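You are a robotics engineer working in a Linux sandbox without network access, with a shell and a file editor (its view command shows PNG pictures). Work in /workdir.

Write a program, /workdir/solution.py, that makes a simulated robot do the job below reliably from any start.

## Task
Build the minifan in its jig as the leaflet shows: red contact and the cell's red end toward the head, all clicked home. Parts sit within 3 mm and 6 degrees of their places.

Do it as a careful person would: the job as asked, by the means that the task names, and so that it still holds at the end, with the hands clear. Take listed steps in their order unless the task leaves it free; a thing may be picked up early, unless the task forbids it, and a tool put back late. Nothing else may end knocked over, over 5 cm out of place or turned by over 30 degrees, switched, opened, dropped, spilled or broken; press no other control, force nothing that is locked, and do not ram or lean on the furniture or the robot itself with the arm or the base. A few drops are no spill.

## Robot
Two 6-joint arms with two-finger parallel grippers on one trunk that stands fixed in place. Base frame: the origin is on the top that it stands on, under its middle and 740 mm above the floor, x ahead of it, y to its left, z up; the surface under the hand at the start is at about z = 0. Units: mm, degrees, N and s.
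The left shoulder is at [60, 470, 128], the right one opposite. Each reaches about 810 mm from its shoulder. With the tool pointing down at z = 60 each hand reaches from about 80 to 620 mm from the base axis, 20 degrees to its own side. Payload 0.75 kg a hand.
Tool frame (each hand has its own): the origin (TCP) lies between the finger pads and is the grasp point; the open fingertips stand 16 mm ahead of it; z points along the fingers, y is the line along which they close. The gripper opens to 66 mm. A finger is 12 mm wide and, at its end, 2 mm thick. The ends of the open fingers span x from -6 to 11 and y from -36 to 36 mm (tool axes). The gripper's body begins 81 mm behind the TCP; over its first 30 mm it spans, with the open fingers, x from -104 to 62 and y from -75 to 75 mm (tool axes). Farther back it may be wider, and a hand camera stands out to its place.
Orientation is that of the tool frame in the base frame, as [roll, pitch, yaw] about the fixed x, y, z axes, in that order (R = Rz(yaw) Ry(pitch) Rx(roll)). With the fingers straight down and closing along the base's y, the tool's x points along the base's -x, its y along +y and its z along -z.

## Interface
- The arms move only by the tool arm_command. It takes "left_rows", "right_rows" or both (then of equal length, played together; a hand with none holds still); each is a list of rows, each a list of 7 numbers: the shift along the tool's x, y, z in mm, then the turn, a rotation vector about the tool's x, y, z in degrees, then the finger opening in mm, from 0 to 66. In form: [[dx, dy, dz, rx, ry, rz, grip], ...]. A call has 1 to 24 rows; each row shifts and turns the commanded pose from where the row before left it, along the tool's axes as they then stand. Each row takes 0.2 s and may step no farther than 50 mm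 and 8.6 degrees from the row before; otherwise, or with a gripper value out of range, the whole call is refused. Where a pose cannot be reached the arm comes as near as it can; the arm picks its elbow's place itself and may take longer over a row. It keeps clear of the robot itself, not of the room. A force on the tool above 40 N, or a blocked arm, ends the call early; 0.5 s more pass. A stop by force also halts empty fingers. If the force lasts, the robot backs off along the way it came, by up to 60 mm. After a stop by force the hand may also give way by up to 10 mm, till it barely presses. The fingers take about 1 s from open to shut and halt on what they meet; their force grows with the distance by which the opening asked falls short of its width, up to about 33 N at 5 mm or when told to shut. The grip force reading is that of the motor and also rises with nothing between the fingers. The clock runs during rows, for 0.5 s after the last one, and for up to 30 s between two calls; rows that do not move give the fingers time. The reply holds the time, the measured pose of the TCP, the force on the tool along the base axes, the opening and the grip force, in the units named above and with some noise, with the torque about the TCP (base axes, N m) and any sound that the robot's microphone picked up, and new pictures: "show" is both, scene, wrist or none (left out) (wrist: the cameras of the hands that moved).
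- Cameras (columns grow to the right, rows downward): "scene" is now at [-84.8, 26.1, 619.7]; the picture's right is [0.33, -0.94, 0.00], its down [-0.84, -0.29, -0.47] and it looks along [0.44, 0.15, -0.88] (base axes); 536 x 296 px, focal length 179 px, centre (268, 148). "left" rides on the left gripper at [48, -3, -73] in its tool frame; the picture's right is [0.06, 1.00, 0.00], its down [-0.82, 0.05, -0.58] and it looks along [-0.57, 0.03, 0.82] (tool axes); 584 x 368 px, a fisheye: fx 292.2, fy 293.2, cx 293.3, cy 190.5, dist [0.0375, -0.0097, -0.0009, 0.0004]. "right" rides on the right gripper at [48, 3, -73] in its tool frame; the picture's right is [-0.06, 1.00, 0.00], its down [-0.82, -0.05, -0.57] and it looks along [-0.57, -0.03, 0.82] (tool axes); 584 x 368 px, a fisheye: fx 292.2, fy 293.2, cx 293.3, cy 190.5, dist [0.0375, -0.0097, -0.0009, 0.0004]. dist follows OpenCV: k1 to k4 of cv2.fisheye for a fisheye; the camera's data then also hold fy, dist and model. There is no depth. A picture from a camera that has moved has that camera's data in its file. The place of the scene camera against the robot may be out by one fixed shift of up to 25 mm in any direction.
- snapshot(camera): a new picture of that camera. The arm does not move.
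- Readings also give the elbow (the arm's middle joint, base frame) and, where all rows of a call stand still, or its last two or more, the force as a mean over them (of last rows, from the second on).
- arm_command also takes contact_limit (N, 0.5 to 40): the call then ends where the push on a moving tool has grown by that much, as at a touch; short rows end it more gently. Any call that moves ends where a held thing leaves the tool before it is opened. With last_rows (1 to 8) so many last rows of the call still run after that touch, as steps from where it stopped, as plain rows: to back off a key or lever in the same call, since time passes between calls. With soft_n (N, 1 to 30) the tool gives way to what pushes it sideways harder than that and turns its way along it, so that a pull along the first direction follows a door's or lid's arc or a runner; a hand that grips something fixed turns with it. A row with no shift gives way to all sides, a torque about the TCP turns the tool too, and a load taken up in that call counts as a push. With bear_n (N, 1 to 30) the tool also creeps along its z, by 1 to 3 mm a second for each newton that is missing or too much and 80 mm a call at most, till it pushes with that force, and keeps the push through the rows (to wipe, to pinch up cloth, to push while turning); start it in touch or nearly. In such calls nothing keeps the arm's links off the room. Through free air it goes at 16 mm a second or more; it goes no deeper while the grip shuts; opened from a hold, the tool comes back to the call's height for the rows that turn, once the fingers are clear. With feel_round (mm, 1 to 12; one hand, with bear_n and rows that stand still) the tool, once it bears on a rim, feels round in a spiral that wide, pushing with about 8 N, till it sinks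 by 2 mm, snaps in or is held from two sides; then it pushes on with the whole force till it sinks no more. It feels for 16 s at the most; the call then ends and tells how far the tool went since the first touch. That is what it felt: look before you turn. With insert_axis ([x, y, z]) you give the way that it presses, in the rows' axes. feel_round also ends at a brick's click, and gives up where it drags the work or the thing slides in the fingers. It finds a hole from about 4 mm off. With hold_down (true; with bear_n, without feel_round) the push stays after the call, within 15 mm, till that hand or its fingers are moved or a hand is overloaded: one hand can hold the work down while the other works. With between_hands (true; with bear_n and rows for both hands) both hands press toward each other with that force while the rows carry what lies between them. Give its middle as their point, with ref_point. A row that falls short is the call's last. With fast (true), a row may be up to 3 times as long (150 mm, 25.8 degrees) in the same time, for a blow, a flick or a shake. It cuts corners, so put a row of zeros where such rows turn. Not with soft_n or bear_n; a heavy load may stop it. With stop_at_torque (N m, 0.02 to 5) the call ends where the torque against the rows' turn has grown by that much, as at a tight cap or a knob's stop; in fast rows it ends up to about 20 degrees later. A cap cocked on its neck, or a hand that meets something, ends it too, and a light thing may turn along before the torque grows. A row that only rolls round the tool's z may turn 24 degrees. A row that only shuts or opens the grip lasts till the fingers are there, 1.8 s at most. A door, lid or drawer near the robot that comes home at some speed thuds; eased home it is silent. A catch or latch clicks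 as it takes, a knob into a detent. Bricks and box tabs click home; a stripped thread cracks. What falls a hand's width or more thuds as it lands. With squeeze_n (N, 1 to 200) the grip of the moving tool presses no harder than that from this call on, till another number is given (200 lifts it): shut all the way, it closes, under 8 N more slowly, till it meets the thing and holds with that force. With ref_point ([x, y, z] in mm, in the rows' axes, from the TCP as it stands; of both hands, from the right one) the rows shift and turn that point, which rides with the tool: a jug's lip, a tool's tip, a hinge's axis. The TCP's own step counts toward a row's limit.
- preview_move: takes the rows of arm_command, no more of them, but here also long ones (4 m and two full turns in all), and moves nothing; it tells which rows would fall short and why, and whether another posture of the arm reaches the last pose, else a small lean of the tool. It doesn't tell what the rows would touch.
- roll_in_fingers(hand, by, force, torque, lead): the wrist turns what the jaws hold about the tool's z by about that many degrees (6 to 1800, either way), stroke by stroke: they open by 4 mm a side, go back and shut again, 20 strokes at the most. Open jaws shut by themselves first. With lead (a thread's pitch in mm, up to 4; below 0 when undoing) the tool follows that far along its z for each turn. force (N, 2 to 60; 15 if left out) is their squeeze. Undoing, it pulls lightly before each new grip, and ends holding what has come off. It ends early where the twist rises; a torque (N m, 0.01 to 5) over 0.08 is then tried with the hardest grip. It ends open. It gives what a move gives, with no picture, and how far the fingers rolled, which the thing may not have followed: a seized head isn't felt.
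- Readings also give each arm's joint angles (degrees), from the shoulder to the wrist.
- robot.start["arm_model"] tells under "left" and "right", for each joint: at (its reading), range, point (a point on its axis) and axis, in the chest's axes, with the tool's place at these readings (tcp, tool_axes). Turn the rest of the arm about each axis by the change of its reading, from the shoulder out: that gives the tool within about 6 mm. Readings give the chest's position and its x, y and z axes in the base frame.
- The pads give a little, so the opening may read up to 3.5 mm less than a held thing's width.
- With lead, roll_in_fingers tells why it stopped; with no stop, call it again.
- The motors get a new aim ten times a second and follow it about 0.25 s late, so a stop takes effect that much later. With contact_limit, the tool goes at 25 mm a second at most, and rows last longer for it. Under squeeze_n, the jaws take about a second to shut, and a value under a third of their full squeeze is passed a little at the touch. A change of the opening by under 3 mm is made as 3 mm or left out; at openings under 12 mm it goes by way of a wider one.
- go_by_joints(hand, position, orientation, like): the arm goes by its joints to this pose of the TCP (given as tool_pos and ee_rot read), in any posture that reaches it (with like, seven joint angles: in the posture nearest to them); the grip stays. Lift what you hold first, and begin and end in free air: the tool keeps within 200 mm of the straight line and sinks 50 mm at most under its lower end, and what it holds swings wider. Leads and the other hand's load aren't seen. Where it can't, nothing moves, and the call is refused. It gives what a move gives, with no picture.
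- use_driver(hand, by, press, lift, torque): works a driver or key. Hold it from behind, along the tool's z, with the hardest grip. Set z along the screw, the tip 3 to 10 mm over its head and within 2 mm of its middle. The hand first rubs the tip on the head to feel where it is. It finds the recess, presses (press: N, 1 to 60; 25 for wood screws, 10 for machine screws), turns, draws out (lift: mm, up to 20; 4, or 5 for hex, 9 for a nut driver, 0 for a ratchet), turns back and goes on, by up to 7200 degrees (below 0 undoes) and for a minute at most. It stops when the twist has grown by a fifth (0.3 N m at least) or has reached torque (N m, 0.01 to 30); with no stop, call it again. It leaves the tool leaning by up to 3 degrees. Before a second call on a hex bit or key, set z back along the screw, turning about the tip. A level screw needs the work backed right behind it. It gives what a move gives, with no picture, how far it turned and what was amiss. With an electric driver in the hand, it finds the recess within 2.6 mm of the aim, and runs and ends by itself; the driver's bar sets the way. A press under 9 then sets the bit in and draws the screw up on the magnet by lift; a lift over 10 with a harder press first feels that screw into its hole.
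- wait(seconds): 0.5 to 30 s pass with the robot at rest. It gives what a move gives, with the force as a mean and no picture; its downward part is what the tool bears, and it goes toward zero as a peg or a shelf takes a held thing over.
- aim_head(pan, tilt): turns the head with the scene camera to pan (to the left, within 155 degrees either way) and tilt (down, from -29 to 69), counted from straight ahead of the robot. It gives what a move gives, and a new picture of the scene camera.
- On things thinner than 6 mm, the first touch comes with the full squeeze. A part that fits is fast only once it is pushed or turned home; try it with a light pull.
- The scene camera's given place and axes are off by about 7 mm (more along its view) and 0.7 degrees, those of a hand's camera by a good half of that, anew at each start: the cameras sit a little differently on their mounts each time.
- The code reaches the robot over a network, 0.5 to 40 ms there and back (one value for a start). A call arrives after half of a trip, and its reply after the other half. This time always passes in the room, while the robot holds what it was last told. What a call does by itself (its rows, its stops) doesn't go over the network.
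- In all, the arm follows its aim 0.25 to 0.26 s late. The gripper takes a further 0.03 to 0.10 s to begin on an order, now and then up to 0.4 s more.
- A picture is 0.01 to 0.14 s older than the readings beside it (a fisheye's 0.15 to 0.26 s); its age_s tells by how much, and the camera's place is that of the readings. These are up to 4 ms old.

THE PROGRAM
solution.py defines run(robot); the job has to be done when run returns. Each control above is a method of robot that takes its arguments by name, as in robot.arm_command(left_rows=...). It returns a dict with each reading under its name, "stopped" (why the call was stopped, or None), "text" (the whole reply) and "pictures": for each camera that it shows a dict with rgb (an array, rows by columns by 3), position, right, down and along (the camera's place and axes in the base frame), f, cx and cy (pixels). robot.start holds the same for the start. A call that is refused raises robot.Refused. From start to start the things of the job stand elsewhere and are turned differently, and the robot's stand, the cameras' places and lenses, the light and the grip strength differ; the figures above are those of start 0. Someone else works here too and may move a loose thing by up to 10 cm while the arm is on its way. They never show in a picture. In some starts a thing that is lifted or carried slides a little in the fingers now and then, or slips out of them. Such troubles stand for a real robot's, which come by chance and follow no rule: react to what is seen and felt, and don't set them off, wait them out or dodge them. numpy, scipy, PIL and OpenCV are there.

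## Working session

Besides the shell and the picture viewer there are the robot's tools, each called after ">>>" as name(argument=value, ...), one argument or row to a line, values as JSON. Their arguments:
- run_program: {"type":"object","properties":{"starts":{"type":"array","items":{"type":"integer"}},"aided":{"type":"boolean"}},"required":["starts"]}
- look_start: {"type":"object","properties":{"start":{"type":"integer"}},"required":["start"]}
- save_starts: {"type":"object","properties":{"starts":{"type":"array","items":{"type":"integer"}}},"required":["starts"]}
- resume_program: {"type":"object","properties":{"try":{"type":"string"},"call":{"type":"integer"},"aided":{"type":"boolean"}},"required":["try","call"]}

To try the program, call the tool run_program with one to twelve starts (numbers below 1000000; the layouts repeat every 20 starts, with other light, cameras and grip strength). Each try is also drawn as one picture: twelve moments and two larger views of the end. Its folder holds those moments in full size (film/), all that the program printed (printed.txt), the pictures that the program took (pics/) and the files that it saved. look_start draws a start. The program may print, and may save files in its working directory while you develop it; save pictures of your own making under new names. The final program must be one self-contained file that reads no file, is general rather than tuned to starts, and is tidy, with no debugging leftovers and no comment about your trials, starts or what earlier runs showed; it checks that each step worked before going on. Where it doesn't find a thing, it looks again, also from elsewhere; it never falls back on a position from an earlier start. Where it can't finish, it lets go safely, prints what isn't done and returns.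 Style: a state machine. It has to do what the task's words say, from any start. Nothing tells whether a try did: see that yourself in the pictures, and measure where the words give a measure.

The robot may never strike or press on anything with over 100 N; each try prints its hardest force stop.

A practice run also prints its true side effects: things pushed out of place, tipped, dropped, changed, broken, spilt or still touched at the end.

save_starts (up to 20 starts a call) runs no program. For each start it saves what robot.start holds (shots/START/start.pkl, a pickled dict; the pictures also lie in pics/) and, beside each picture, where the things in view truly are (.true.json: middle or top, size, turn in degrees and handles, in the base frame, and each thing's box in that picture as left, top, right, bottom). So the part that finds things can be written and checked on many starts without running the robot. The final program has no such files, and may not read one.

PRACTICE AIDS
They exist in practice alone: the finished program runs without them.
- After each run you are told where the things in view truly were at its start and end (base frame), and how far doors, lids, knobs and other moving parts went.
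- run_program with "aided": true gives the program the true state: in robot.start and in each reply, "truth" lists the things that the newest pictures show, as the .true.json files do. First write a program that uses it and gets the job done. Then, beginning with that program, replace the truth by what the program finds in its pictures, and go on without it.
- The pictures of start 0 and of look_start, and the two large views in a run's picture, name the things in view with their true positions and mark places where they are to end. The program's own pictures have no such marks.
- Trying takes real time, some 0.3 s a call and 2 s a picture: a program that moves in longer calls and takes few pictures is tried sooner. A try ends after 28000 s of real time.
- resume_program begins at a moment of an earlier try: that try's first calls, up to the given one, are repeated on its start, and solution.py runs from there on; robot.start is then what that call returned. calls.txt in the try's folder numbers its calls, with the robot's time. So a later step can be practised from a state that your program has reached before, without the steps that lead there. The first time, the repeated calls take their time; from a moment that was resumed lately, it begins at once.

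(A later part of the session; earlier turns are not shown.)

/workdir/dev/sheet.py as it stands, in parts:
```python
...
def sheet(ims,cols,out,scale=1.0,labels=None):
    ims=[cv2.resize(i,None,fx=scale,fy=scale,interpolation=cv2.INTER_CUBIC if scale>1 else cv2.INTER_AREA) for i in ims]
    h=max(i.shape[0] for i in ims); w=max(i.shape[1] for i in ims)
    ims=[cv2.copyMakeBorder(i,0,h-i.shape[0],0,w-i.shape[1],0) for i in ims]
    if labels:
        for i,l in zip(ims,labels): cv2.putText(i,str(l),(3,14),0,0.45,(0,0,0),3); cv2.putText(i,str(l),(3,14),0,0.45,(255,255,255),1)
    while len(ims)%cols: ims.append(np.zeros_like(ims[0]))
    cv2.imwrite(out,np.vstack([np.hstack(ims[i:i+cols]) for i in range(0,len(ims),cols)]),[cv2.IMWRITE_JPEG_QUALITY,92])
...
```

>>> run_program(
  starts=[9,2],
  aided=true,
)

```text
start 9: the program ran to its end; ended at 426 s after 418 calls; force stops 0; side effects: none; picture: runs/012_start9/film.png
truly, at the start (base frame, mm): small motor middle [360.0, 195.0, 34.0], turned -90.0 degrees; circuit board middle [275.0, 195.0, 29.0], turned -90.0 degrees; red contact plate middle [330.0, -50.0, 30.0], turned -90.0 degrees; black contact plate middle [330.0, -130.0, 30.0], turned -90.0 degrees; battery cell middle [445.0, -230.0, 30.0], turned -90.0 degrees; strap eye middle [310.0, -220.0, 28.0], turned -90.0 degrees; motor clamp middle [350.0, 275.0, 29.0], turned -90.0 degrees; fan rotor middle [463.0, 228.0, 29.0], turned -90.0 degrees; fan grille middle [453.0, 365.0, 40.0], turned -90.0 degrees; grille centre cap middle [335.0, 360.0, 27.0], turned -90.0 degrees; push button middle [270.0, 275.0, 27.0], turned -90.0 degrees; switch cover middle [470.0, -45.0, 31.0], turned -90.0 degrees; battery lid middle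 [447.0, -137.0, 31.0], turned -90.0 degrees; minifan shell middle [384.0, 75.0, 29.0], turned -90.0 degrees; minifan jig board middle [375.0, 75.0, 14.0], turned -90.0 degrees; minifan leaflet middle [640.0, 75.0, 133.0], turned -90.0 degrees
truly, at the end (base frame, mm): circuit board middle [275.0, 195.0, 29.0], turned -90.0 degrees; red contact plate middle [330.0, -50.0, 30.0], turned -90.0 degrees; black contact plate middle [330.0, -130.0, 30.0], turned -90.0 degrees; battery cell middle [445.0, -230.0, 30.0], turned -90.0 degrees; strap eye middle [310.0, -220.0, 28.0], turned -90.0 degrees; motor clamp middle [447.0, 76.0, 31.0], turned -90.0 degrees; fan rotor middle [447.0, 73.0, 48.0], turned -90.0 degrees; fan grille middle [447.0, 76.0, 50.0], turned -108.0 degrees; grille centre cap middle [447.0, 76.0, 65.0], turned -88.0 degrees; push button middle [379.0, 76.0, 30.0], turned -90.0 degrees; switch cover middle [379.0, 76.0, 35.0], turned -90.0 degrees; battery lid middle [447.0, -137.0, 31.0], turned -90.0 degrees; minifan shell middle [384.0, 76.0, 29.0], turned -90.0 degrees; minifan jig board middle [375.0, 75.0, 14.0], turned -90.0 degrees; minifan leaflet middle [640.0, 75.0, 133.0], turned -90.0 degrees
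CRASH

start 2: the program ran to its end; ended at 548 s after 556 calls; force stops 0; side effects: none; picture: runs/012_start2/film.png
truly, at the start (base frame, mm): small motor middle [360.0, 145.0, 34.0], turned -90.0 degrees; circuit board middle [275.0, 145.0, 29.0], turned -90.0 degrees; red contact plate middle [330.0, -100.0, 30.0], turned -90.0 degrees; black contact plate middle [330.0, -180.0, 30.0], turned -90.0 degrees; battery cell middle [445.0, -280.0, 30.0], turned -90.0 degrees; strap eye middle [310.0, -270.0, 28.0], turned -90.0 degrees; motor clamp middle [350.0, 225.0, 29.0], turned -90.0 degrees; fan rotor middle [463.0, 178.0, 29.0], turned -90.0 degrees; fan grille middle [453.0, 315.0, 40.0], turned -90.0 degrees; grille centre cap middle [335.0, 310.0, 27.0], turned -90.0 degrees; push button middle [270.0, 225.0, 27.0], turned -90.0 degrees; switch cover middle [470.0, -95.0, 31.0], turned -90.0 degrees; battery lid middle [447.0, -187.0, 31.0], turned -90.0 degrees; minifan shell middle [384.0, 25.0, 29.0], turned -90.0 degrees; minifan jig board middle [375.0, 25.0, 14.0], turned -90.0 degrees; minifan leaflet middle [640.0, 25.0, 133.0], turned -90.0 degrees
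truly, at the end (base frame, mm): circuit board middle [379.0, 25.0, 34.0], turned -90.0 degrees; red contact plate middle [357.0, 25.0, 32.0], turned -90.0 degrees; black contact plate middle [281.0, 24.0, 34.0], turned -91.0 degrees; strap eye middle [310.0, -270.0, 28.0], turned -90.0 degrees; motor clamp middle [447.0, 25.0, 31.0], turned -89.0 degrees; fan rotor middle [447.0, 23.0, 48.0], turned -90.0 degrees; fan grille middle [447.0, 25.0, 50.0], turned -108.0 degrees; grille centre cap middle [447.0, 25.0, 65.0], turned -88.0 degrees; push button middle [379.0, 25.0, 43.0], turned -89.0 degrees; switch cover middle [379.0, 25.0, 35.0], turned -90.0 degrees; battery lid middle [316.0, 25.0, 35.0], turned -90.0 degrees; folded yellow t-shirt middle [315.0, -522.0, 31.0], turned -89.0 degrees; folded yellow t-shirt middle [325.0, -518.0, 10.0], turned -91.0 degrees
The minifan is built.
```

```bash
cd /workdir; cat > dev/show.sh <<'E'
#!/bin/bash
# show.sh run part  -> log lines of this part's states
awk -v p="$2" '{ if ($3 ~ /^[a-z_]+$/ && substr($0, index($0,$3)-2, 1) != " ") { n=$0; sub(/^ *[0-9.]+ #[0-9]+ [a-z_]+ /,"",n); on = (n==p) } if (on) print }' /workdir/runs/$1/log.txt | cut -c1-200
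E
chmod +x dev/show.sh; tail -22 runs/012_start9/log.txt | cut -c1-200; grep -E "STOPPED|heard|insert|!!" runs/012_start2/log.txt | cut -c1-200;  grep -E "STOPPED|heard|insert|!!" runs/012_start9/log.txt | cut -c1-200
```

```text
    raise Stopped("out of reach")
<run_path>.Stopped: out of reach

During handling of the above exception, another exception occurred:

Traceback (most recent call last):
  File "solution.py", line 1336, in run
    try: Job(Spy(robot)).run()
         ~~~~~~~~~~~~~~~~~~~^^
  File "solution.py", line 1333, in _run
    say('STOPPED', reason); state = self.set_back(reason)
                                    ~~~~~~~~~~~~~^^^^^^^^
  File "solution.py", line 1363, in set_back
    self.arm.move(raised(self.arm.hand, 40), 60)
    ~~~~~~~~~~~~~^^^^^^^^^^^^^^^^^^^^^^^^^^^^^^^
  File "solution.py", line 1325, in _move
    _mv(self, goal, *a, **k); say('   move', self.side, apply(goal, FINGERTIP), 'miss', difference(goal, self.hand), 'q', self.q.round(0))
    ~~~^^^^^^^^^^^^^^^^^^^^^
  File "solution.py", line 750, in move
    raise Stopped("out of reach")
<run_path>.Stopped: out of reach

  59.9 #48 insert motor
  98.5 #89 insert motor clamp
 106.8 #100    !! None {'heard': 'snap'}
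 137.2 #130 insert rotor
 148.8 #146    !! None {'heard': 'snap'}
 192.0 #192 insert grille
 202.3 #206    !! None {'heard': 'snap'}
 235.6 #239 insert centre cap
 244.6 #251    !! None {'heard': 'snap'}
 270.0 #276 insert circuit board
 273.8 #281 STOPPED the circuit board is not in the hand
 310.8 #320 insert button
 316.7 #328    !! None {'heard': 'snap'}
 366.9 #370 insert switch cover
 376.6 #383    !! None {'heard': 'snap'}
 409.3 #418 insert red contact
 445.4 #455 STOPPED the black contact is not in the hand
 480.9 #491 insert cell
 491.1 #505 STOPPED the cell is not in the hand
 498.8 #510 STOPPED the strap eye is not where it was
 522.0 #533 insert battery lid
 533.3 #548    !! None {'heard': 'snap'}
  72.3 #63 insert motor
 120.8 #107 insert motor clamp
 130.7 #120    !! None {'heard': 'snap'}
 161.9 #150 insert rotor
 175.1 #167    !! None {'heard': 'snap'}
 217.3 #210 insert grille
 228.0 #224    !! None {'heard': 'snap'}
 280.4 #272 insert centre cap
 288.9 #283    !! None {'heard': 'snap'}
 296.8 #290 STOPPED the circuit board is not where it was
 330.3 #325 insert button
 411.7 #403 insert switch cover
 419.2 #412    !! None {'heard': 'snap'}
 424.2 #417 STOPPED out of reach
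    say('STOPPED', reason); state = self.set_back(reason)
```

View /workdir/runs/012_start2/film.png

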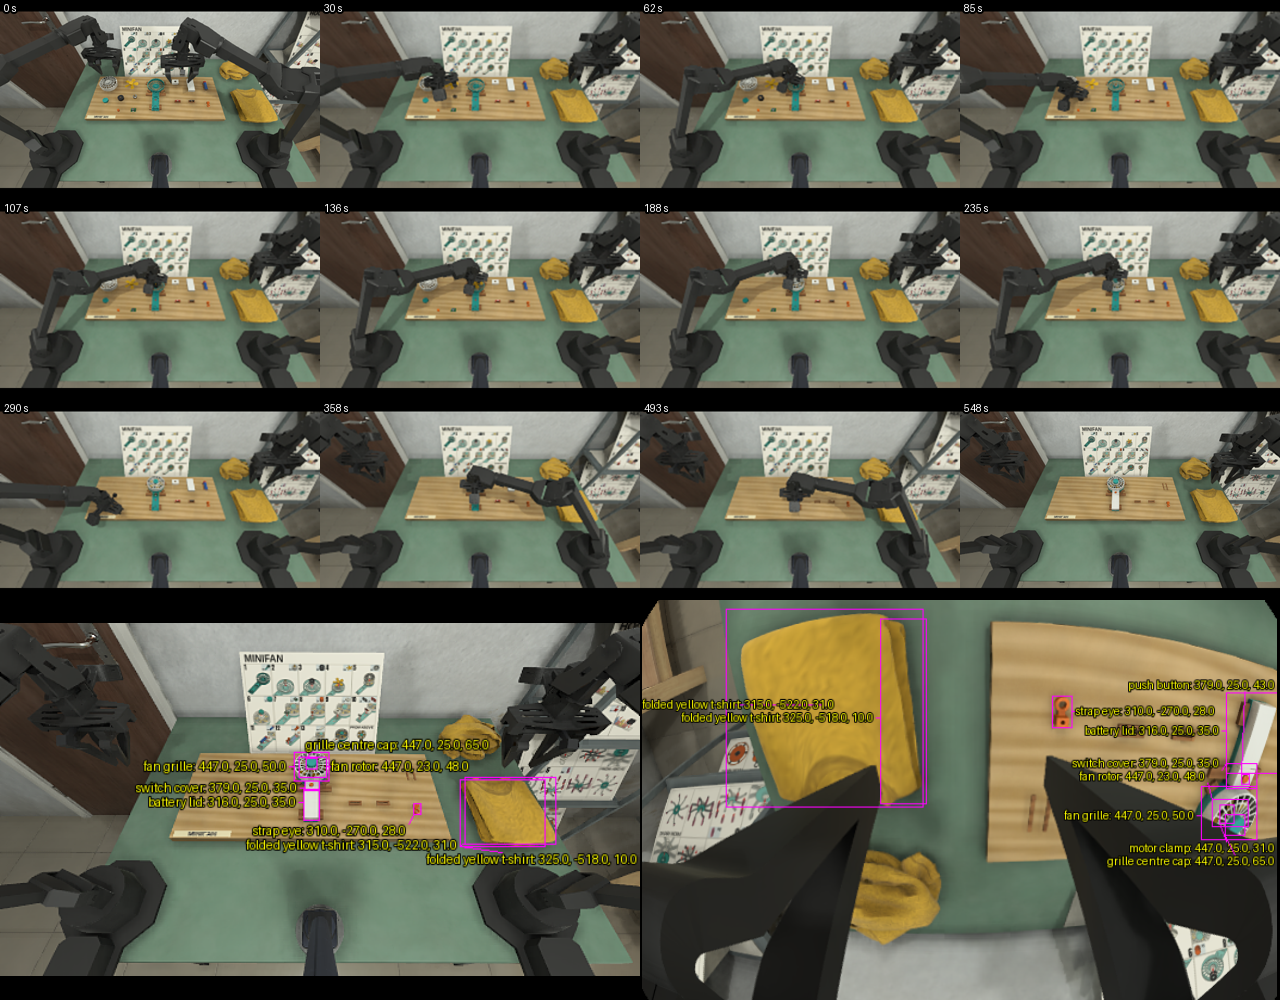

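```bash
cd /workdir && for p in rotor grille "centre cap" button "switch cover" "battery lid"; do dev/show.sh 012_start2 "$p" | sed -n '/ insert /,$p' | grep -v -E "move|release|verify" | cut -c7-190; done
```

```text
 #130 insert rotor
 #130       start off [-0.1  -0.03  8.96 -0.15  0.22  0.11] F [-3.   6.1 -1.3] gap 24.3
 #131       h 7.6 off [ 0.16  0.5   6.7   0.08 -0.12 -0.06] F [ 0.5 -0.8  1.2] gap 24.3
 #132       h 6.1 off [ 0.02 -0.01  5.32  0.06 -0.23 -0.26] F [ 1.1 -0.9  0.3] gap 24.3
 #133       h 4.6 off [-0.14  0.46  3.23  0.08 -0.13  0.04] F [-2.4  3.8  0.4] gap 24.3
 #134       h 3.1 off [ 0.35 -1.34  3.13 -0.4  -0.26 -0.05] F [-0.9  1.1  0.7] gap 24.3
 #135       h 1.6 off [ 0.09 -0.89  2.93 -0.21 -0.19 -0.18] F [-3.7  5.  -0.2] gap 24.3
 #136       h 0.1 off [ 0.65 -1.65  1.85 -0.44 -0.47 -0.25] F [ 1.  -3.1  8. ] gap 24.3
 #137       h -1.4 off [ 0.55 -1.53  1.85 -0.43 -0.47 -0.15] F [-0.4 -0.3  6.1] gap 24.3
 #138    see jig 0.75/1335 dhand [ 0.17  0.62  0.03  0.23 -0.14  0.12] rotor 0.94/400 d [-0.14  0.04  0.89 -0.1   1.51 -0.22] at [ 0.45 -0.84 22.27 -0.3   0.9  -0.25]
 #139       push 2.0 off [ 0.28 -0.56  2.67 -0.21  1.   -0.42] F [0.2 0.1 6.6] gap 24.3
 #140       push 4.0 off [ 0.23 -0.47  2.66 -0.2   1.1  -0.43] F [ 0.5 -1.1  7.5] gap 24.3
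 #141       push 6.0 off [ 0.13 -0.44  2.67 -0.19  1.1  -0.23] F [ 1.1 -2.3  8.6] gap 24.3
 #142       push 9.0 off [-0.2   0.66  2.57  0.02  1.27  0.04] F [-0.3  0.9 10.6] gap 24.3
 #143       push 12.0 off [-0.26  0.65  2.36 -0.07  1.39 -0.21] F [ 0.  -1.3 13.1] gap 24.3
 #144       push 16.0 off [-0.26  0.55  2.26 -0.07  1.39 -0.21] F [ 2.2 -2.6 16.7] gap 24.3
 #145       push 20.0 off [-0.51  0.58  2.16  0.03  1.48 -0.17] F [ 0.4 -1.1 17.4] gap 24.3
 #146    !! None {'heard': 'snap'}
 #146       push 25.0 off [-0.87  0.61  1.06  0.13  1.57 -0.14] F [ 1.1 -1.5 21.7] gap 24.3
 #147    see jig 0.75/1384 dhand [ 0.15 -0.15  0.24 -0.03 -0.01 -0.02] rotor 0.94/393 d [ 0.19 -0.17  0.32 -0.21  0.12  0.03] at [-0.53  0.25 21.02 -0.11  1.68 -0.13]
 #148       relax off [ 0.11  0.    2.13 -0.07  1.37 -0.09] F [ 1.3 -1.4  5.9] gap 24.3
 #151    see jig 0.80/1609 dhand [-0.23 -0.28 -0.72 -0.14  0.13  0.06] rotor 0.95/413 d [ 0.23 -0.08  2.25 -1.49  0.89  0.03] at [ 0.08 -0.32 21.76 -1.49  0.89  0.03]
 #192 insert grille
 #192       start off [ 0.43  0.45  6.67 -0.01  0.03 -0.03] F [ 3.9 -5.5  0.2] gap 24.3
 #193       h 3.9 off [-0.32  0.79  3.39  0.09  0.    0.11] F [-2.9  3.5 -1.1] gap 24.3
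 #194       h 2.4 off [-0.61  1.1   3.19  0.11  0.1   0.11] F [-2.5  3.1  0.1] gap 24.3
 #195       h 0.9 off [-0.5   0.9   2.4   0.11  0.1   0.11] F [-2.   4.4  1.4] gap 24.3
 #196       h -0.6 off [-0.39  0.09  1.4   0.11  0.1   0.01] F [-1.4  1.9  2.2] gap 24.3
 #197    see jig 0.66/585 dhand [ 0.05  0.09 -0.13  0.04 -0.1   0.1 ] grille 0.77/1677 d [-0.01 -0.   -0.02 -0.01  0.06 -0.05] at [-0.33  0.09 13.16  0.13  0.06  0.06]
 #198       push 2.0 off [-0.32  0.41 -0.73  0.13  0.06  0.06] F [ 1.4 -1.4  2. ] gap 24.3
 #199       push 4.0 off [-0.23  0.12 -0.83  0.04  0.08  0.03] F [0.  0.  7.1] gap 24.3
 #200       push 6.0 off [-0.23  0.02 -0.92  0.04  0.08  0.03] F [ 1.5 -2.4 10.7] gap 24.3
 #201       push 9.0 off [-0.24  0.03 -1.03  0.02 -0.02  0.03] F [ 4.2 -5.6 12.4] gap 24.3
 #202       push 12.0 off [-0.33  0.25 -1.03  0.03 -0.02  0.13] F [ 3.3 -4.4 14.9] gap 24.3
 #203       push 16.0 off [-0.43  0.25 -1.12  0.03 -0.02  0.13] F [ 2.6 -4.2 17.8] gap 24.3
 #204       push 20.0 off [-0.52  0.35 -1.22  0.04  0.08  0.13] F [-0.1 -0.9 19. ] gap 24.3
 #205       push 25.0 off [-0.89  0.33 -1.61  0.17  0.26  0.15] F [-1.4  1.7 18.9] gap 24.3
 #206    !! None {'heard': 'snap'}
 #206       push 30.0 off [-0.38  0.05 -2.6   0.18  0.26  0.24] F [ 2.8 -1.7 22.4] gap 24.3
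 #207    see jig 0.68/581 dhand [-0.05  0.24  0.31  0.05  0.01 -0.04] grille 0.75/1640 d [-0.03 -0.16  0.12 -0.17 -0.23 -0.1 ] at [-0.34  0.06  9.93  0.06  0.04  0.1 ]
 #208       relax off [-0.15  0.45 -1.77  0.05  0.04  0.1 ] F [-0.5  0.3  2.8] gap 24.3
 #211    see jig 0.75/895 dhand [-0.24 -0.22 -0.67 -0.11  0.03  0.17] grille 0.78/1507 d [-0.3   0.22 -1.97 -0.06  0.03  0.19] at [-0.31  0.19 10.13 -0.06  0.03  0.19]
 #239 insert centre cap
 #239       start off [-0.08  0.18 10.28  0.19  0.32  0.25] F [ 4.2 -6.1 -0.2] gap 30.3
 #240       h 9.2 off [-0.08 -0.07  9.77  0.02  0.36  0.29] F [ 4.4 -6.   0.7] gap 30.3
 #241       h 7.7 off [ 0.4  -0.27  9.96 -0.02  0.16  0.19] F [ 4.  -4.6  0.2] gap 30.3
 #242       h 6.2 off [ 1.49  0.26  7.62  0.11 -0.26  0.18] F [ 1.2 -0.7  2.3] gap 30.3
 #243       h 4.7 off [ 1.2  -0.42  6.59  0.21 -0.26  0.02] F [-0.1  0.7  1.9] gap 30.3
 #244       h 3.2 off [ 0.91 -0.5   4.86  0.22 -0.26 -0.08] F [-1.7  0.6  1.8] gap 30.3
 #245       h 1.7 off [ 1.01 -0.95  3.94  0.13 -0.23 -0.21] F [-1.3 -0.5  1.7] gap 30.3
 #246       h 0.2 off [ 0.82 -0.33  1.91  0.14 -0.22 -0.3 ] F [-0.5 -0.9  2.2] gap 30.3
 #247       h -1.3 off [ 0.64 -0.49 -0.53 -0.01 -0.18  0.03] F [ 0.8 -0.6  1.6] gap 30.3
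 #248    see jig 0.79/2405 dhand [-0.41  0.5   0.6  -0.1  -0.16  0.08] centre cap 1.00/135 d [-0.07 -0.04 -0.34  0.01  0.35  0.02] at [ 0.15 -0.11 39.23 -0.1   0.    0.23]
 #249       push 2.0 off [-0.09  0.4  -0.49  0.02  0.09  0.15] F [-3.4  4.8  2. ] gap 30.3
 #250       push 4.0 off [-0.09  0.4  -0.6   0.02  0.09  0.15] F [ 0.1 -1.1  6.4] gap 30.3
 #251    !! None {'heard': 'snap'}
 #251       push 6.0 off [-0.07  0.44 -1.53  0.16  0.28  0.27] F [-2.   3.1  6.3] gap 30.3
 #252    see jig 0.79/2447 dhand [ 0.04 -0.4   0.04 -0.1  -0.03 -0.04] centre cap 1.00/137 d [-0.03 -0.01 -0.03  0.02  0.4   0.01] at [-0.09  0.01 38.09  0.07  0.65  0.25]
 #253       relax off [-0.09  0.01 -1.41  0.07  0.65  0.23] F [ 0.5 -0.4  4.3] gap 30.3
 #256    see jig 0.78/2564 dhand [-0.3  -0.17  0.2  -0.1  -0.07  0.  ] centre cap 1.00/114 d [ 0.05  0.05 -0.76 -0.17  0.29 -0.03] at [ 0.03  0.04 38.84 -0.17  0.29 -0.03]
 #320 insert button
 #320       start off [ 0.02  0.13  5.91  0.1  -0.12 -0.18] F [ 2.4 -3.2 -2.2] gap 11.6
 #321       h 4.2 off [-0.11 -0.46  5.81 -0.08 -0.03 -0.24] F [ 1.6 -1.7  1.7] gap 11.6
 #322       h 2.7 off [ 0.04 -0.77  5.7  -0.12 -0.12 -0.24] F [-0.3 -2.   2.1] gap 11.6
 #323    see jig 0.72/1981 dhand [-0.06  0.02  0.15  0.03 -0.1   0.03] button 0.88/53 d [-0.13 -0.04 -0.29 -0.01  0.12 -0.  ] at [-68.28  -0.57  20.45  -0.05  -0.01  -0.21]
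 #324       push 2.0 off [-0.97 -0.05  4.24  0.03  0.18 -0.11] F [0.2 0.7 0. ] gap 11.6
 #325       push 4.0 off [-1.47  0.95  3.23  0.33  0.39 -0.16] F [-0.6  0.4  0.3] gap 11.6
 #326       push 6.0 off [-1.37  1.3   0.4   0.46  0.45 -0.12] F [ 0.7 -1.4  3.4] gap 11.6
 #327       push 9.0 off [-1.33  0.94 -0.12  0.25  0.45  0.13] F [-1.9  0.8  8.5] gap 11.6
 #328    !! None {'heard': 'snap'}
 #328       push 12.0 off [-1.17  0.51 -1.54  0.2   0.37 -0.06] F [-0.4 -0.1 10.6] gap 11.6
 #329    see jig 0.70/1935 dhand [ 0.29 -0.1   0.56 -0.07 -0.15 -0.  ] button 0.78/47 d [-0.02  0.09 -0.74 -0.02  0.38 -0.02] at [-68.91   0.48  13.78   0.11   0.6   -0.08]
 #330       relax off [-0.49  0.13 -1.54 -0.02  0.56 -0.09] F [ 0.1 -1.2  3.2] gap 11.6
 #333    see jig 0.78/1989 dhand [-0.45 -0.49  0.1   0.07 -0.02 -0.03] button 1.00/63 d [-0.25  0.47 -0.44  0.04  0.38 -0.12] at [-68.29   0.47  15.06   0.04   0.38  -0.12]
 #370 insert switch cover
 #370       start off [ 0.36  1.17  6.71  0.3  -0.21  0.07] F [ 4.   6.5 -0.7] gap 39.1
 #371       h 4.6 off [-0.61  0.19  6.89  0.12  0.1   0.12] F [ 0.2 -0.1  1.5] gap 39.1
 #372       h 3.1 off [-0.35 -0.74  3.6  -0.07  0.21 -0.24] F [-3.7 -6.3  0.1] gap 39.1
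 #373       h 1.6 off [-0.41 -1.    1.99 -0.16  0.32 -0.37] F [-1.7 -4.7  0.3] gap 39.1
 #374       h 0.1 off [-0.35 -0.58  1.8  -0.07  0.21 -0.55] F [1.5 1.7 0.8] gap 39.1
 #375       h -1.4 off [-0.55 -0.42  1.3  -0.16  0.22 -0.47] F [-1.8 -3.8  2. ] gap 39.1
 #376    see jig 0.77/2206 dhand [ 0.46  0.45 -0.06 -0.15 -0.13  0.05] switch cover 0.71/136 d [-0.23  0.11 -0.5   0.03 -1.46 -0.13] at [-68.04   0.1    5.94  -0.29  -1.37  -0.55]
 #377       push 2.0 off [-0.04  0.12  0.64 -0.29 -1.37 -0.45] F [-2.4 -4.   2.9] gap 39.1
 #378       push 4.0 off [ 0.02  0.27  0.24 -0.19 -1.47 -0.43] F [1.5 4.4 9.8] gap 39.1
 #379       push 6.0 off [ 0.02  0.28  0.34 -0.19 -1.47 -0.33] F [1.3 2.8 8.9] gap 39.1
 #380       push 9.0 off [ 0.02  0.28  0.24 -0.19 -1.47 -0.33] F [-0.3 -0.8 10.8] gap 39.1
 #381       push 12.0 off [ 0.12  0.28  0.04 -0.19 -1.47 -0.33] F [-0.2 -1.4 11. ] gap 39.1
 #382       push 16.0 off [ 0.06  0.31 -0.18 -0.18 -1.36 -0.13] F [ 1.4  3.3 14.9] gap 39.1
 #383    !! None {'heard': 'snap'}
 #383       push 20.0 off [ 0.16  0.1  -0.88 -0.18 -1.35 -0.13] F [-0.3 -0.1 16.5] gap 39.1
 #384    see jig 0.75/2157 dhand [ 0.12 -0.06  0.07 -0.04 -0.04 -0.04] switch cover 0.79/129 d [ 0.2  -0.02  0.27  0.03 -0.99 -0.09] at [-67.45  -0.04   4.68  -0.29  -2.38  -0.28]
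 #385       relax off [ 0.64 -0.19 -0.41 -0.38 -2.37 -0.31] F [-0.1 -0.7  2.7] gap 39.1
 #388    see jig 0.79/2057 dhand [-0.38  0.55 -0.16 -0.06  0.12  0.08] switch cover 0.97/134 d [-0.02  0.02 -0.06  0.14 -0.92 -0.41] at [-67.86   0.04   5.14   0.14  -0.92  -0.41]
 #533 insert battery lid
 #533       start off [-0.13  0.27 16.73 -0.62  0.08 -0.15] F [0.8 0.7 1.8] gap 39.1
 #534       h 15.6 off [-0.11  0.32 15.52 -0.52  0.08 -0.12] F [2.8 4.5 0. ] gap 39.1
 #535       h 14.1 off [-0.19 -0.45 13.22 -0.62  0.07 -0.15] F [3.1 7.8 0.3] gap 39.1
 #536       h 12.6 off [-0.35  0.39 10.08 -0.34  0.05  0.03] F [ 3.7  8.7 -1.1] gap 39.1
 #537       h 11.1 off [-0.34 -0.26  8.69 -0.44  0.05  0.11] F [ 3.   8.5 -0.6] gap 39.1
 #538       h 9.6 off [-0.23  0.12  8.28 -0.25  0.04 -0.04] F [3.  8.  0.1] gap 39.1
 #539       h 8.1 off [-0.17  0.62  8.57 -0.06 -0.06  0.01] F [ 3.   6.  -0.4] gap 39.1
 #540       h 6.6 off [-0.7  -0.44  6.36 -0.15  0.03 -0.01] F [1.8 5.5 0.4] gap 39.1
 #541       h 5.1 off [-0.3   0.2   3.24  0.13 -0.08  0.17] F [0.5 1.9 1.6] gap 39.1
 #542       h 3.6 off [-0.35  0.1   2.73  0.13  0.02  0.17] F [-2.8 -5.4 -0.3] gap 39.1
 #543       h 2.1 off [-0.15  0.04  1.83  0.03  0.01  0.14] F [-2.1 -5.6 -0.4] gap 39.1
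 #544       h 0.6 off [-0.17  0.53  0.03  0.22 -0.09  0.2 ] F [-0.4  2.1  6.7] gap 39.1
 #545       h -0.9 off [-0.14  0.52 -0.06  0.41 -0.3   0.15] F [-0.9  0.2  5. ] gap 39.1
 #546    see jig 0.69/299 dhand [-0.37 -0.05 -0.12 -0.03  0.03  0.04] battery lid 1.00/368 d [-0.09  0.03  0.08  0.14  0.   -0.02] at [-131.01   -0.29    5.11    0.33   -0.27    0.11]
 #547       push 2.0 off [-0.37 -0.11  0.02  0.14 -0.17 -0.04] F [-2.4 -5.6  3.1] gap 39.1
 #548    !! None {'heard': 'snap'}
 #548       push 4.0 off [-0.89  0.2  -0.98  0.14 -0.27  0.06] F [ 0.4  4.6 12.1] gap 39.1
 #549    see jig 0.69/273 dhand [ 0.1  -0.04 -0.07 -0.03 -0.01 -0.01] battery lid 1.00/366 d [-0.18  0.01 -0.07  0.02 -0.2   0.01] at [-131.43    0.16    3.89    0.13   -0.48    0.06]
 #550       relax off [-0.93 -0.26 -1.11  0.03 -0.48  0.23] F [0.8 2.2 6.4] gap 39.1
 #553    see jig 0.85/532 dhand [ 0.34 -0.16  0.09 -0.02  0.03  0.04] battery lid 1.00/310 d [-0.42 -0.23 -0.62 -0.32 -0.67  0.17] at [-130.8    -0.29    4.48   -0.32   -0.67    0.17]
```

```bash
cd /workdir && for p in "circuit board" "red contact" "black contact" "cell" "strap eye"; do dev/show.sh 012_start2 "$p" | grep -v -E "settle|release" | cut -c7-190; done
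```

```text
 #256 find_part circuit board
 #256 choose_grasp circuit board
 #256 approach circuit board
 #257    move left [-171.54  119.93   75.5 ] miss [-2.11  0.45 -3.4   0.49  0.32  0.55] q [  66.    4.  108.  -18.   59. -104.]
 #258    see jig 0.78/700 dhand [-0.27  0.28  0.34  0.02  0.06 -0.  ] circuit board 0.85/151 d [-0.18  0.39  0.   -0.    0.   -0.04] at [-171.72  120.32    0.      0.      0.      0.16
 #258    search {'circuit board': ([-171.7, 120.3], 0)}
 #258 pick circuit board
 #259    move left [-171.73  120.32   24.6 ] miss [-1.05  0.35 -0.41  0.1   0.45  0.04] q [  66.    9.  113.  -20.   50. -100.]
 #262    see jig 0.75/549 dhand [-0.31  0.41 -0.15  0.04  0.16  0.08] circuit board 0.96/261 d [-0.06  0.16  0.   -0.   -0.01  0.02] at [-171.8   120.48    0.01   -0.     -0.01   -0.11
 #263    move left [-171.8   120.48    5.51] miss [-0.11  0.8  -0.49 -0.11 -0.18 -0.14] q [ 66.  11. 114. -20.  47. -99.]
 #264    see jig 0.72/414 dhand [-0.2   0.26  0.07  0.12  0.06  0.09] circuit board 0.94/308 d [-0.12 -0.21 -0.01 -0.    0.    0.25] at [-171.92  120.27   -0.     -0.     -0.      0.14
 #265 carry circuit board
 #266    move left [-171.74  120.37   16.75] miss [-0.19  0.18  0.14  0.23  0.19 -0.06] q [ 66.  10. 114. -20.  49. -99.]
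 #267    move left [-171.5   120.14   67.5 ] miss [ 0.08 -0.29  0.57  0.25  0.02  0.17] q [  66.    5.  110.  -18.   57. -103.]
 #268    move left [-67.82   0.    67.5 ] miss [ 2.12  0.92  1.5  -0.04 -0.1   0.2 ] q [  61.   34.   65.  -16.   72. -112.]
 #269    move left [-67.82   0.    28.35] miss [ 1.54  0.99 -0.75 -0.07 -0.01  0.2 ] q [  61.   36.   69.  -16.   66. -111.]
 #269 align circuit board
 #270    see jig 0.72/1584 dhand [ 0.29 -0.14  0.8   0.15 -0.52  0.08] circuit board 0.68/162 d [-0.01 -0.09 -0.38 -0.12 -0.76 -0.22] at [-68.94  -1.13  24.27   0.11  -1.27  -0.33]
 #273    see jig 0.69/1701 dhand [ 0.23 -0.11 -0.07 -0.04 -0.18  0.04] circuit board 0.53/122 d [ 0.12 -0.05  0.95 -0.04 -1.13 -0.08] at [-66.82  -1.01  16.16  -0.19  -1.36  -0.21]
 #276    see jig 0.68/1687 dhand [ 0.26 -0.06  0.35  0.03 -0.04 -0.03] circuit board 0.51/112 d [-0.04  0.13 -0.04  0.    0.39 -0.06] at [-67.87   0.23  11.33  -0.08   0.4   -0.07]
 #276 insert circuit board
 #276       start off [ 0.13  0.23  6.23 -0.08  0.4  -0.07] F [-2.9  5.1  0.4] gap 11.1
 #277       h 4.5 off [ 0.2   0.29  3.81  0.02  0.42 -0.04] F [ 0.1 -0.7  2.3] gap 11.1
 #278       h 3.0 off [ 0.04  0.42  2.6   0.11  0.54 -0.02] F [0.  0.9 2.4] gap 11.1
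 #279       h 1.5 off [0.19 0.03 1.98 0.02 0.44 0.07] F [0.  0.9 3.1] gap 11.1
 #280       h 0.0 off [ 0.35 -0.62  1.46 -0.16  0.33  0.02] F [-0.5  1.4  5. ] gap 11.1
 #281    see jig 0.68/1778 dhand [-0.02  0.25  0.44  0.   -0.13  0.03] circuit board 0.48/86 d [-0.81 -0.17 -0.23  0.02  0.74  0.12] at [-68.51  -0.48   6.78  -0.04   0.86   0.2 ]
 #281 STOPPED the circuit board is not in the hand
 #283    move left [-67.42   0.35  48.99] miss [ 0.8   0.04  5.51 -0.38 -0.8  -0.09] q [  61.   36.   65.  -14.   71. -113.]
 #388 find_part red contact
 #388 choose_grasp red contact
 #388 approach red contact
 #389    move right [-68.6   -0.89  62.  ] miss [ 0.68 -0.26 -0.55 -0.23 -0.12 -0.03] q [  62.   47.   43.  -13.   83. -116.]
 #390    move right [-116.41 -124.49   81.  ] miss [ 0.79 -0.08 -3.5  -0.61  0.22  0.41] q [  60.   15.   93.  -14.   64. -115.]
 #391    see jig 0.82/1038 dhand [-0.34 -0.4   0.29  0.03  0.06 -0.04] red contact 0.69/42 d [-1.14 -1.26  0.   -0.   -0.   -1.65] at [-117.52 -125.77    0.      0.     -0.     -0.1 ]
 #391    search {'red contact': ([-117.5, -125.9], 2)}
 #391 pick red contact
 #392    move right [-117.54 -125.9    26.9 ] miss [ 0.81 -0.38 -1.88 -0.31  0.14 -0.26] q [  61.   18.   98.  -15.   55. -113.]
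 #394    see jig 0.80/910 dhand [-0.13 -0.22 -0.28  0.    0.09 -0.23] red contact 0.81/81 d [ 0.25  0.61  0.    0.   -0.   -2.91] at [-117.31 -125.28    0.01    0.     -0.     -1.33]
 #395    move right [-117.31 -125.28   11.01] miss [-0.32  1.12  0.67  0.18 -0.13  0.04] q [  61.   21.   99.  -16.   53. -109.]
 #397    see jig 0.77/789 dhand [-0.17 -0.04 -0.19 -0.04  0.08 -0.02] red contact 0.89/109 d [ 0.18  0.29  0.02  0.   -0.    1.28] at [-117.12 -125.      0.02    0.     -0.     -0.05]
 #399 carry red contact
 #400    move right [-117.16 -124.6    23.75] miss [ 0.09 -0.16  0.92  0.18 -0.2  -0.08] q [  61.   20.   97.  -15.   55. -112.]
 #401    move right [-117.3  -124.47   73.  ] miss [ 0.19 -0.29 -0.74 -0.14  0.09 -0.31] q [  61.   16.   93.  -14.   63. -114.]
 #402    move right [-89.74   0.    73.  ] miss [ 0.28  0.88  1.6  -0.06  0.14  0.28] q [  65.   42.   49.  -14.   81. -114.]
 #403    move right [-89.74   0.    35.13] miss [-0.65 -1.22 -1.07 -0.14  0.17  0.06] q [  65.   44.   53.  -14.   75. -113.]
 #403 align red contact
 #404    see jig 0.76/1445 dhand [-0.12  0.47 -0.72 -0.27  0.3   0.05] red contact 0.82/102 d [ 0.37 -0.01 -0.41  0.09 -0.46  0.44] at [-88.59   1.55  22.77  -0.14  -0.33   0.4 ]
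 #406    see jig 0.74/1361 dhand [-0.13 -0.01 -0.2  -0.15  0.03 -0.02] red contact 0.77/96 d [-0.07 -0.06 -0.24  0.05  0.09  0.32] at [-89.16  -0.08  13.32  -0.57   0.23   0.28]
 #408    see jig 0.72/1321 dhand [ 0.13  0.05  0.07 -0.05 -0.02 -0.  ] red contact 0.63/79 d [-0.03  0.02 -0.06  0.05  0.3   0.25] at [-89.43  -0.28  10.86  -0.55   0.59   0.23]
 #418 insert red contact
 #418       start off [-1.01 -0.06  9.38 -0.11  0.02  0.13] F [ 0.2  1.4 -0.6] gap 24.8
 #419       h 6.8 off [ 0.68  1.47  7.58  0.48 -0.11 -0.01] F [-1.4 -1.7  1.3] gap 24.8
 #420       h 5.3 off [ 0.34  0.2   5.91  0.21 -0.01 -0.19] F [1.1 1.6 2.1] gap 24.8
 #421       h 3.8 off [-0.53 -0.2   2.24 -0.15  0.19 -0.1 ] F [-2.3 -5.6  0.4] gap 24.8
 #422       h 2.3 off [-0.53 -0.1   2.14 -0.15  0.19 -0.1 ] F [-1.5 -3.1  0.2] gap 24.8
 #423       h 0.8 off [-0.27  0.52  1.65 -0.06  0.08 -0.17] F [-3.3 -2.3  1.4] gap 24.8
 #424       h -0.7 off [ 0.2   1.02  0.95  0.14 -0.02 -0.02] F [-0.7 -1.3  2.6] gap 24.8
 #425    see jig 0.66/1192 dhand [-0.18 -0.53  0.01  0.07  0.05 -0.05] red contact 0.85/82 d [-0.14 -0.1  -0.5   0.03 -0.07  0.1 ] at [-89.81   0.41   2.86   0.24  -0.05   0.03]
 #426       push 2.0 off [ 0.02  0.56 -1.43  0.34 -0.06  0.06] F [-2.6 -4.7  2.7] gap 24.8
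 #427       push 4.0 off [ 0.02  0.53 -1.43  0.24 -0.06  0.13] F [-1.7 -5.2  5.7] gap 24.8
 #428       push 6.0 off [ 0.03  0.52 -1.6   0.24 -0.26  0.14] F [-0.7 -0.7  9.7] gap 24.8
 #429       push 9.0 off [-0.02  0.63 -1.61  0.24 -0.16  0.14] F [-1.9 -1.1 12.3] gap 24.8
 #430       push 12.0 off [-0.12  0.56 -1.7   0.15 -0.16  0.01] F [-2.8 -5.3 14.1] gap 24.8
 #431       push 16.0 off [-0.12  0.52 -1.7   0.05 -0.16 -0.02] F [-3.  -4.8 15.1] gap 24.8
 #432       push 20.0 off [-0.12  0.63 -1.8   0.05 -0.16  0.08] F [ 0.8  3.3 22.8] gap 24.8
 #433       push 25.0 off [-0.11  0.58 -1.9   0.15 -0.16  0.11] F [-1.  -1.5 21.2] gap 24.8
 #434       push 30.0 off [-0.43  0.55 -4.49  0.06 -0.07  0.18] F [-0.8 -0.4 22.9] gap 24.8
 #435       push 34.0 off [-0.49  0.56 -4.6   0.06  0.03  0.18] F [ 1.5  2.  28.6] gap 24.8
 #436    see jig 0.68/1174 dhand [ 0.34 -0.24  0.16  0.02 -0.1   0.02] red contact 0.94/78 d [-0.83 -0.02  0.27 -0.02 -0.01 -0.11] at [-90.75   0.3   -1.78   0.07  -0.08   0.09]
 #437       relax off [-0.7   0.2  -4.57  0.07 -0.18  0.09] F [0.3 2.2 7.8] gap 24.8
 #439    move right [-90.46   0.47  46.9 ] miss [-0.39 -0.4   2.38 -0.06 -0.21 -0.03] q [  65.   44.   51.  -13.   78. -112.]
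 #439 verify red contact
 #440    see jig 0.76/1593 dhand [-0.38 -0.14 -0.59  0.05  0.25  0.02] red contact 0.98/86 d [-1.06  0.42 -0.31 -0.1   4.11 -0.11] at [-91.54   0.4    2.32  -0.1    4.11  -0.11]
 #440 find_part black contact
 #440 choose_grasp black contact
 #440 approach black contact
 #441    move right [-90.51   0.75  62.  ] miss [-0.29 -0.09  0.35 -0.    0.17  0.09] q [  65.   44.   49.  -13.   81. -113.]
 #442    move right [-116.16 -204.98   81.  ] miss [-1.94 -1.65 -6.08 -0.75  0.96  0.17] q [  54.    3.  109.  -14.   58. -120.]
 #443    see jig 0.82/911 dhand [ 0.05  0.14 -0.08  0.05  0.12 -0.  ] black contact 0.86/55 d [-1.16  0.04 -0.   -0.    0.   -1.14] at [-117.33 -204.97   -0.     -0.      0.      0.05]
 #443    search {'black contact': ([-117.3, -205.0], 0)}
 #443 pick black contact
 #444    move right [-117.33 -204.96   26.9 ] miss [-0.08 -0.38 -0.87 -0.23  0.04 -0.01] q [  54.    8.  114.  -15.   48. -116.]
 #445    see jig 0.86/459 dhand [-0.15 -0.14 -0.04 -0.05  0.08  0.19] black contact 0.69/66 d [ 0.12 -0.02 -0.   -0.   -0.   -0.57] at [-117.21 -204.98   -0.     -0.      0.     -0.76]
 #446    move right [-117.21 -204.98   11.  ] miss [ 0.34 -0.48 -0.04 -0.36  0.14 -0.06] q [  54.   10.  115.  -16.   45. -114.]
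 #447    see jig 0.81/414 dhand [ 0.15 -0.11  0.13  0.04  0.05  0.15] black contact 0.72/79 d [ 0.12 -0.12 -0.    0.   -0.    0.76] at [-117.09 -205.1    -0.      0.      0.      0.01]
 #448 carry black contact
 #449    move right [-118.41 -205.32   21.6 ] miss [ 0.46 -0.12  0.39  0.18 -0.2   0.2 ] q [  55.    9.  114.  -16.   48. -115.]
 #450    move right [-118.92 -205.27   73.  ] miss [ 1.15  0.21  0.22 -0.13  0.08 -0.14] q [  55.    4.  110.  -14.   57. -118.]
 #451    move right [-160.77    0.02   73.  ] miss [-0.01  0.89  3.26  0.65  0.24 -0.21] q [  72.   36.   61.  -15.   78. -105.]
 #452    move right [-160.77    0.02   33.  ] miss [-2.59 -0.1  -0.72 -0.02  0.2   0.23] q [  71.   37.   66.  -15.   71. -104.]
 #452 align black contact
 #453    see jig 0.85/814 dhand [-0.04 -0.42 -0.32 -0.01  0.35 -0.14] black contact 0.60/86 d [-3.86  0.78  0.48 -0.04 -1.42  0.35] at [-160.63    0.04   22.8    -0.03   -1.27   -0.02]
 #455    see jig 0.84/819 dhand [-0.04  0.17 -0.12  0.03  0.26  0.03] black contact 0.39/52 d [ 0.04  0.06 -0.08  0.02  0.44  0.06] at [-159.62   -0.85   11.9     0.05    0.57    0.19]
 #455 STOPPED the black contact is not in the hand
 #457    move right [-157.5    -2.14   60.74] miss [ 0.46  0.11  2.92  0.57 -0.11 -0.03] q [  71.   37.   62.  -13.   77. -106.]
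 #457 find_part cell
 #457 choose_grasp cell
 #457 approach cell
 #458    move right [-157.98   -2.39   62.  ] miss [ 0.37 -0.46 -3.29 -0.39  0.03 -0.1 ] q [  71.   36.   61.  -13.   78. -106.]
 #459    move right [  -2.04 -305.36   78.5 ] miss [ 1.22  0.01 -1.37 -0.85  0.02  0.07] q [  29.    9.  101.   -5.   60. -149.]
 #460    see jig 0.96/580 dhand [ 0.06 -0.02 -0.24 -0.06  0.05  0.06] cell 1.00/168 d [-0.35  0.37 -0.01  0.   -0.    0.04] at [  -2.38 -304.99   -0.01   -0.     -0.     -0.04]
 #460    search {'cell': ([-2.3, -305.0], 0)}
 #460 pick cell
 #461    move right [  -2.34 -304.99   28.19] miss [ 1.01 -1.7   0.55 -0.9  -0.4   0.09] q [  29.   13.  106.   -5.   51. -148.]
 #464    see jig 0.88/199 dhand [-0.09 -0.03  0.18  0.02  0.04  0.06] cell 1.00/234 d [-0.32  0.03 -0.02 -0.   -0.01  0.27] at [  -2.66 -304.96   -0.03   -0.     -0.01    0.22]
 #465    move right [  -2.66 -304.96    8.47] miss [ 0.04 -0.92 -0.89 -0.2  -0.03 -0.02] q [  29.   15.  107.   -6.   48. -147.]
 #466    see jig 0.75/188 dhand [-0.04  0.14  0.25  0.07  0.02  0.02] cell 1.00/282 d [ 0.02 -0.07 -0.04  0.   -0.01 -0.18] at [  -2.64 -305.03   -0.07    0.     -0.02    0.04]
 #470 carry cell
 #471    move right [  -2.44 -305.75   21.79] miss [-0.05  0.17  1.13  0.1   0.01  0.03] q [  29.   14.  106.   -6.   50. -147.]
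 #472    move right [  -2.39 -305.95   70.5 ] miss [ 0.03  0.1   0.98 -0.01  0.1  -0.  ] q [  29.   10.  102.   -6.   58. -149.]
 #473    move right [-124.36    0.     70.5 ] miss [ 1.95  0.46  1.38  0.66  0.9  -0.01] q [  67.   40.   52.  -10.   82. -113.]
 #474    move right [-124.36    0.     43.36] miss [-4.12  0.78 -1.27  0.08  0.61  0.39] q [  66.   41.   55.  -10.   78. -112.]
 #474 align cell
 #475    see jig 0.75/534 dhand [-0.14 -0.31 -0.18  0.06  0.16 -0.06] cell 0.87/202 d [ 0.54 -0.02  1.6  -0.03 -2.17  0.25] at [-119.47   -1.28   35.56   -0.05   -2.63   -0.2 ]
 #479    see jig 0.72/623 dhand [-0.02 -0.02 -0.01  0.09  0.03 -0.13] cell 0.70/167 d [-0.2   0.1  -0.28 -0.    0.11 -0.13] at [-124.56    0.24   24.5     0.15    0.09   -0.33]
 #481    see jig 0.74/658 dhand [ 0.05 -0.13  0.16 -0.01 -0.03 -0.04] cell 0.59/141 d [ 0.04 -0.04  0.08 -0.01 -0.07  0.09] at [-124.58   -0.58   21.55   -0.06    0.1     0.1 ]
 #491 insert cell
 #491       start off [-0.24 -0.21 17.84 -0.1   0.16 -0.24] F [ 2.6  8.9 -0.1] gap 16.5
 #492       h 16.9 off [ 0.14  0.1  18.16 -0.11 -0.24 -0.04] F [ 3.   7.3 -0.1] gap 16.5
 #493       h 15.4 off [-0.38  0.32 16.93 -0.1   0.06  0.07] F [-1.5 -2.4  0.3] gap 16.5
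 #494       h 13.9 off [-0.03  0.8  16.53  0.09 -0.04  0.1 ] F [-0.5 -0.2  1.5] gap 16.5
 #495       h 12.4 off [-0.21  0.46 14.83 -0.01 -0.05  0.09] F [0.8 0.6 2. ] gap 16.5
 #496       h 10.9 off [-0.1   0.41 13.23  0.09 -0.05  0.2 ] F [0.9 0.8 1.6] gap 16.5
 #497       h 9.4 off [ 0.66  1.51 11.81  0.38 -0.16 -0.05] F [0.4 0.6 2.3] gap 16.5
 #498       h 7.9 off [ 0.13  1.15 10.31  0.28 -0.06 -0.16] F [-0.3  0.2  1.6] gap 16.5
 #499       h 6.4 off [ 0.05  1.    8.7   0.37 -0.07 -0.14] F [0.9 0.9 2. ] gap 16.5
 #500       h 4.9 off [ 0.27 -0.09  6.22  0.17 -0.07 -0.17] F [0.9 2.4 2.1] gap 16.5
 #501       h 3.4 off [ 0.23 -0.45  4.73  0.07  0.03 -0.28] F [-1.  -1.9  0.1] gap 16.5
 #502       h 1.9 off [ 0.59  0.7   3.6   0.37 -0.07 -0.03] F [-0.2  0.9  1.3] gap 16.5
 #503       h 0.4 off [ 0.5   0.26  2.21  0.27 -0.07  0.05] F [-0.3  0.   1.2] gap 16.5
 #504       h -1.1 off [ 0.71  1.    1.5   0.37 -0.07  0.07] F [ 0.1 -0.8  2.8] gap 16.5
 #505    see jig 0.63/708 dhand [-0.22 -0.34 -0.21  0.05  0.04 -0.12] cell 0.49/109 d [-0.19  0.01  0.19  0.01  0.98 -0.08] at [-124.36    0.68    4.09    0.42    0.85   -0.12]
 #505 STOPPED the cell is not in the hand
 #507    move right [-124.47    0.04   52.37] miss [ 0.31  0.01  1.1  -0.06  0.03 -0.15] q [  65.   41.   54.   -7.   80. -114.]
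 #507 find_part strap eye
 #507 choose_grasp strap eye
 #507 approach strap eye
 #508    move right [-124.77    0.06   62.  ] miss [-0.32 -0.81 -2.08 -0.09  0.1  -0.04] q [  65.   41.   51.   -7.   82. -114.]
 #509    move right [-127.06 -294.94   79.5 ] miss [-0.94 -1.27 -5.07 -0.99  0.55 -0.02] q [  45.  -10.  124.  -13.   54. -127.]
 #510    see jig 0.85/469 dhand [ 0.13  0.01  0.24 -0.02 -0.11  0.1 ] strap eye 0.69/72 d [ 0.43 -0.08  0.    0.   -0.    0.51] at [-136.63 -294.9     0.     -0.     -0.     -0.73]
 #510    search {}
 #510 STOPPED the strap eye is not where it was
 #512    move right [-126.05 -293.8   124.07] miss [ 0.6   1.48  0.38 -0.35 -0.21 -0.07] q [  45.  -14.  119.  -11.   61. -130.]
```

```bash
cd /workdir && cat > dev/vs.py <<'E'
import sys,cv2; from sheet import sheet
run=sys.argv[1]; crop=sys.argv[2]; ids=sys.argv[3:]
ims=[cv2.imread(f'/workdir/runs/{run}/v{int(i):04d}.jpg') for i in ids]
if crop=='c': ims=[i[150:600,350:850] for i in ims]; cols=3; sc=1
elif crop=='z': ims=[i[300:560,450:730] for i in ims]; cols=3; sc=1.7
else: cols=2; sc=0.65
sheet(ims,cols,'/workdir/pics/a.png',sc,ids)
E
cd dev && python3 vs.py 012_start2 c 447 453 455 273 505 510
```

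```text
(no output)
```

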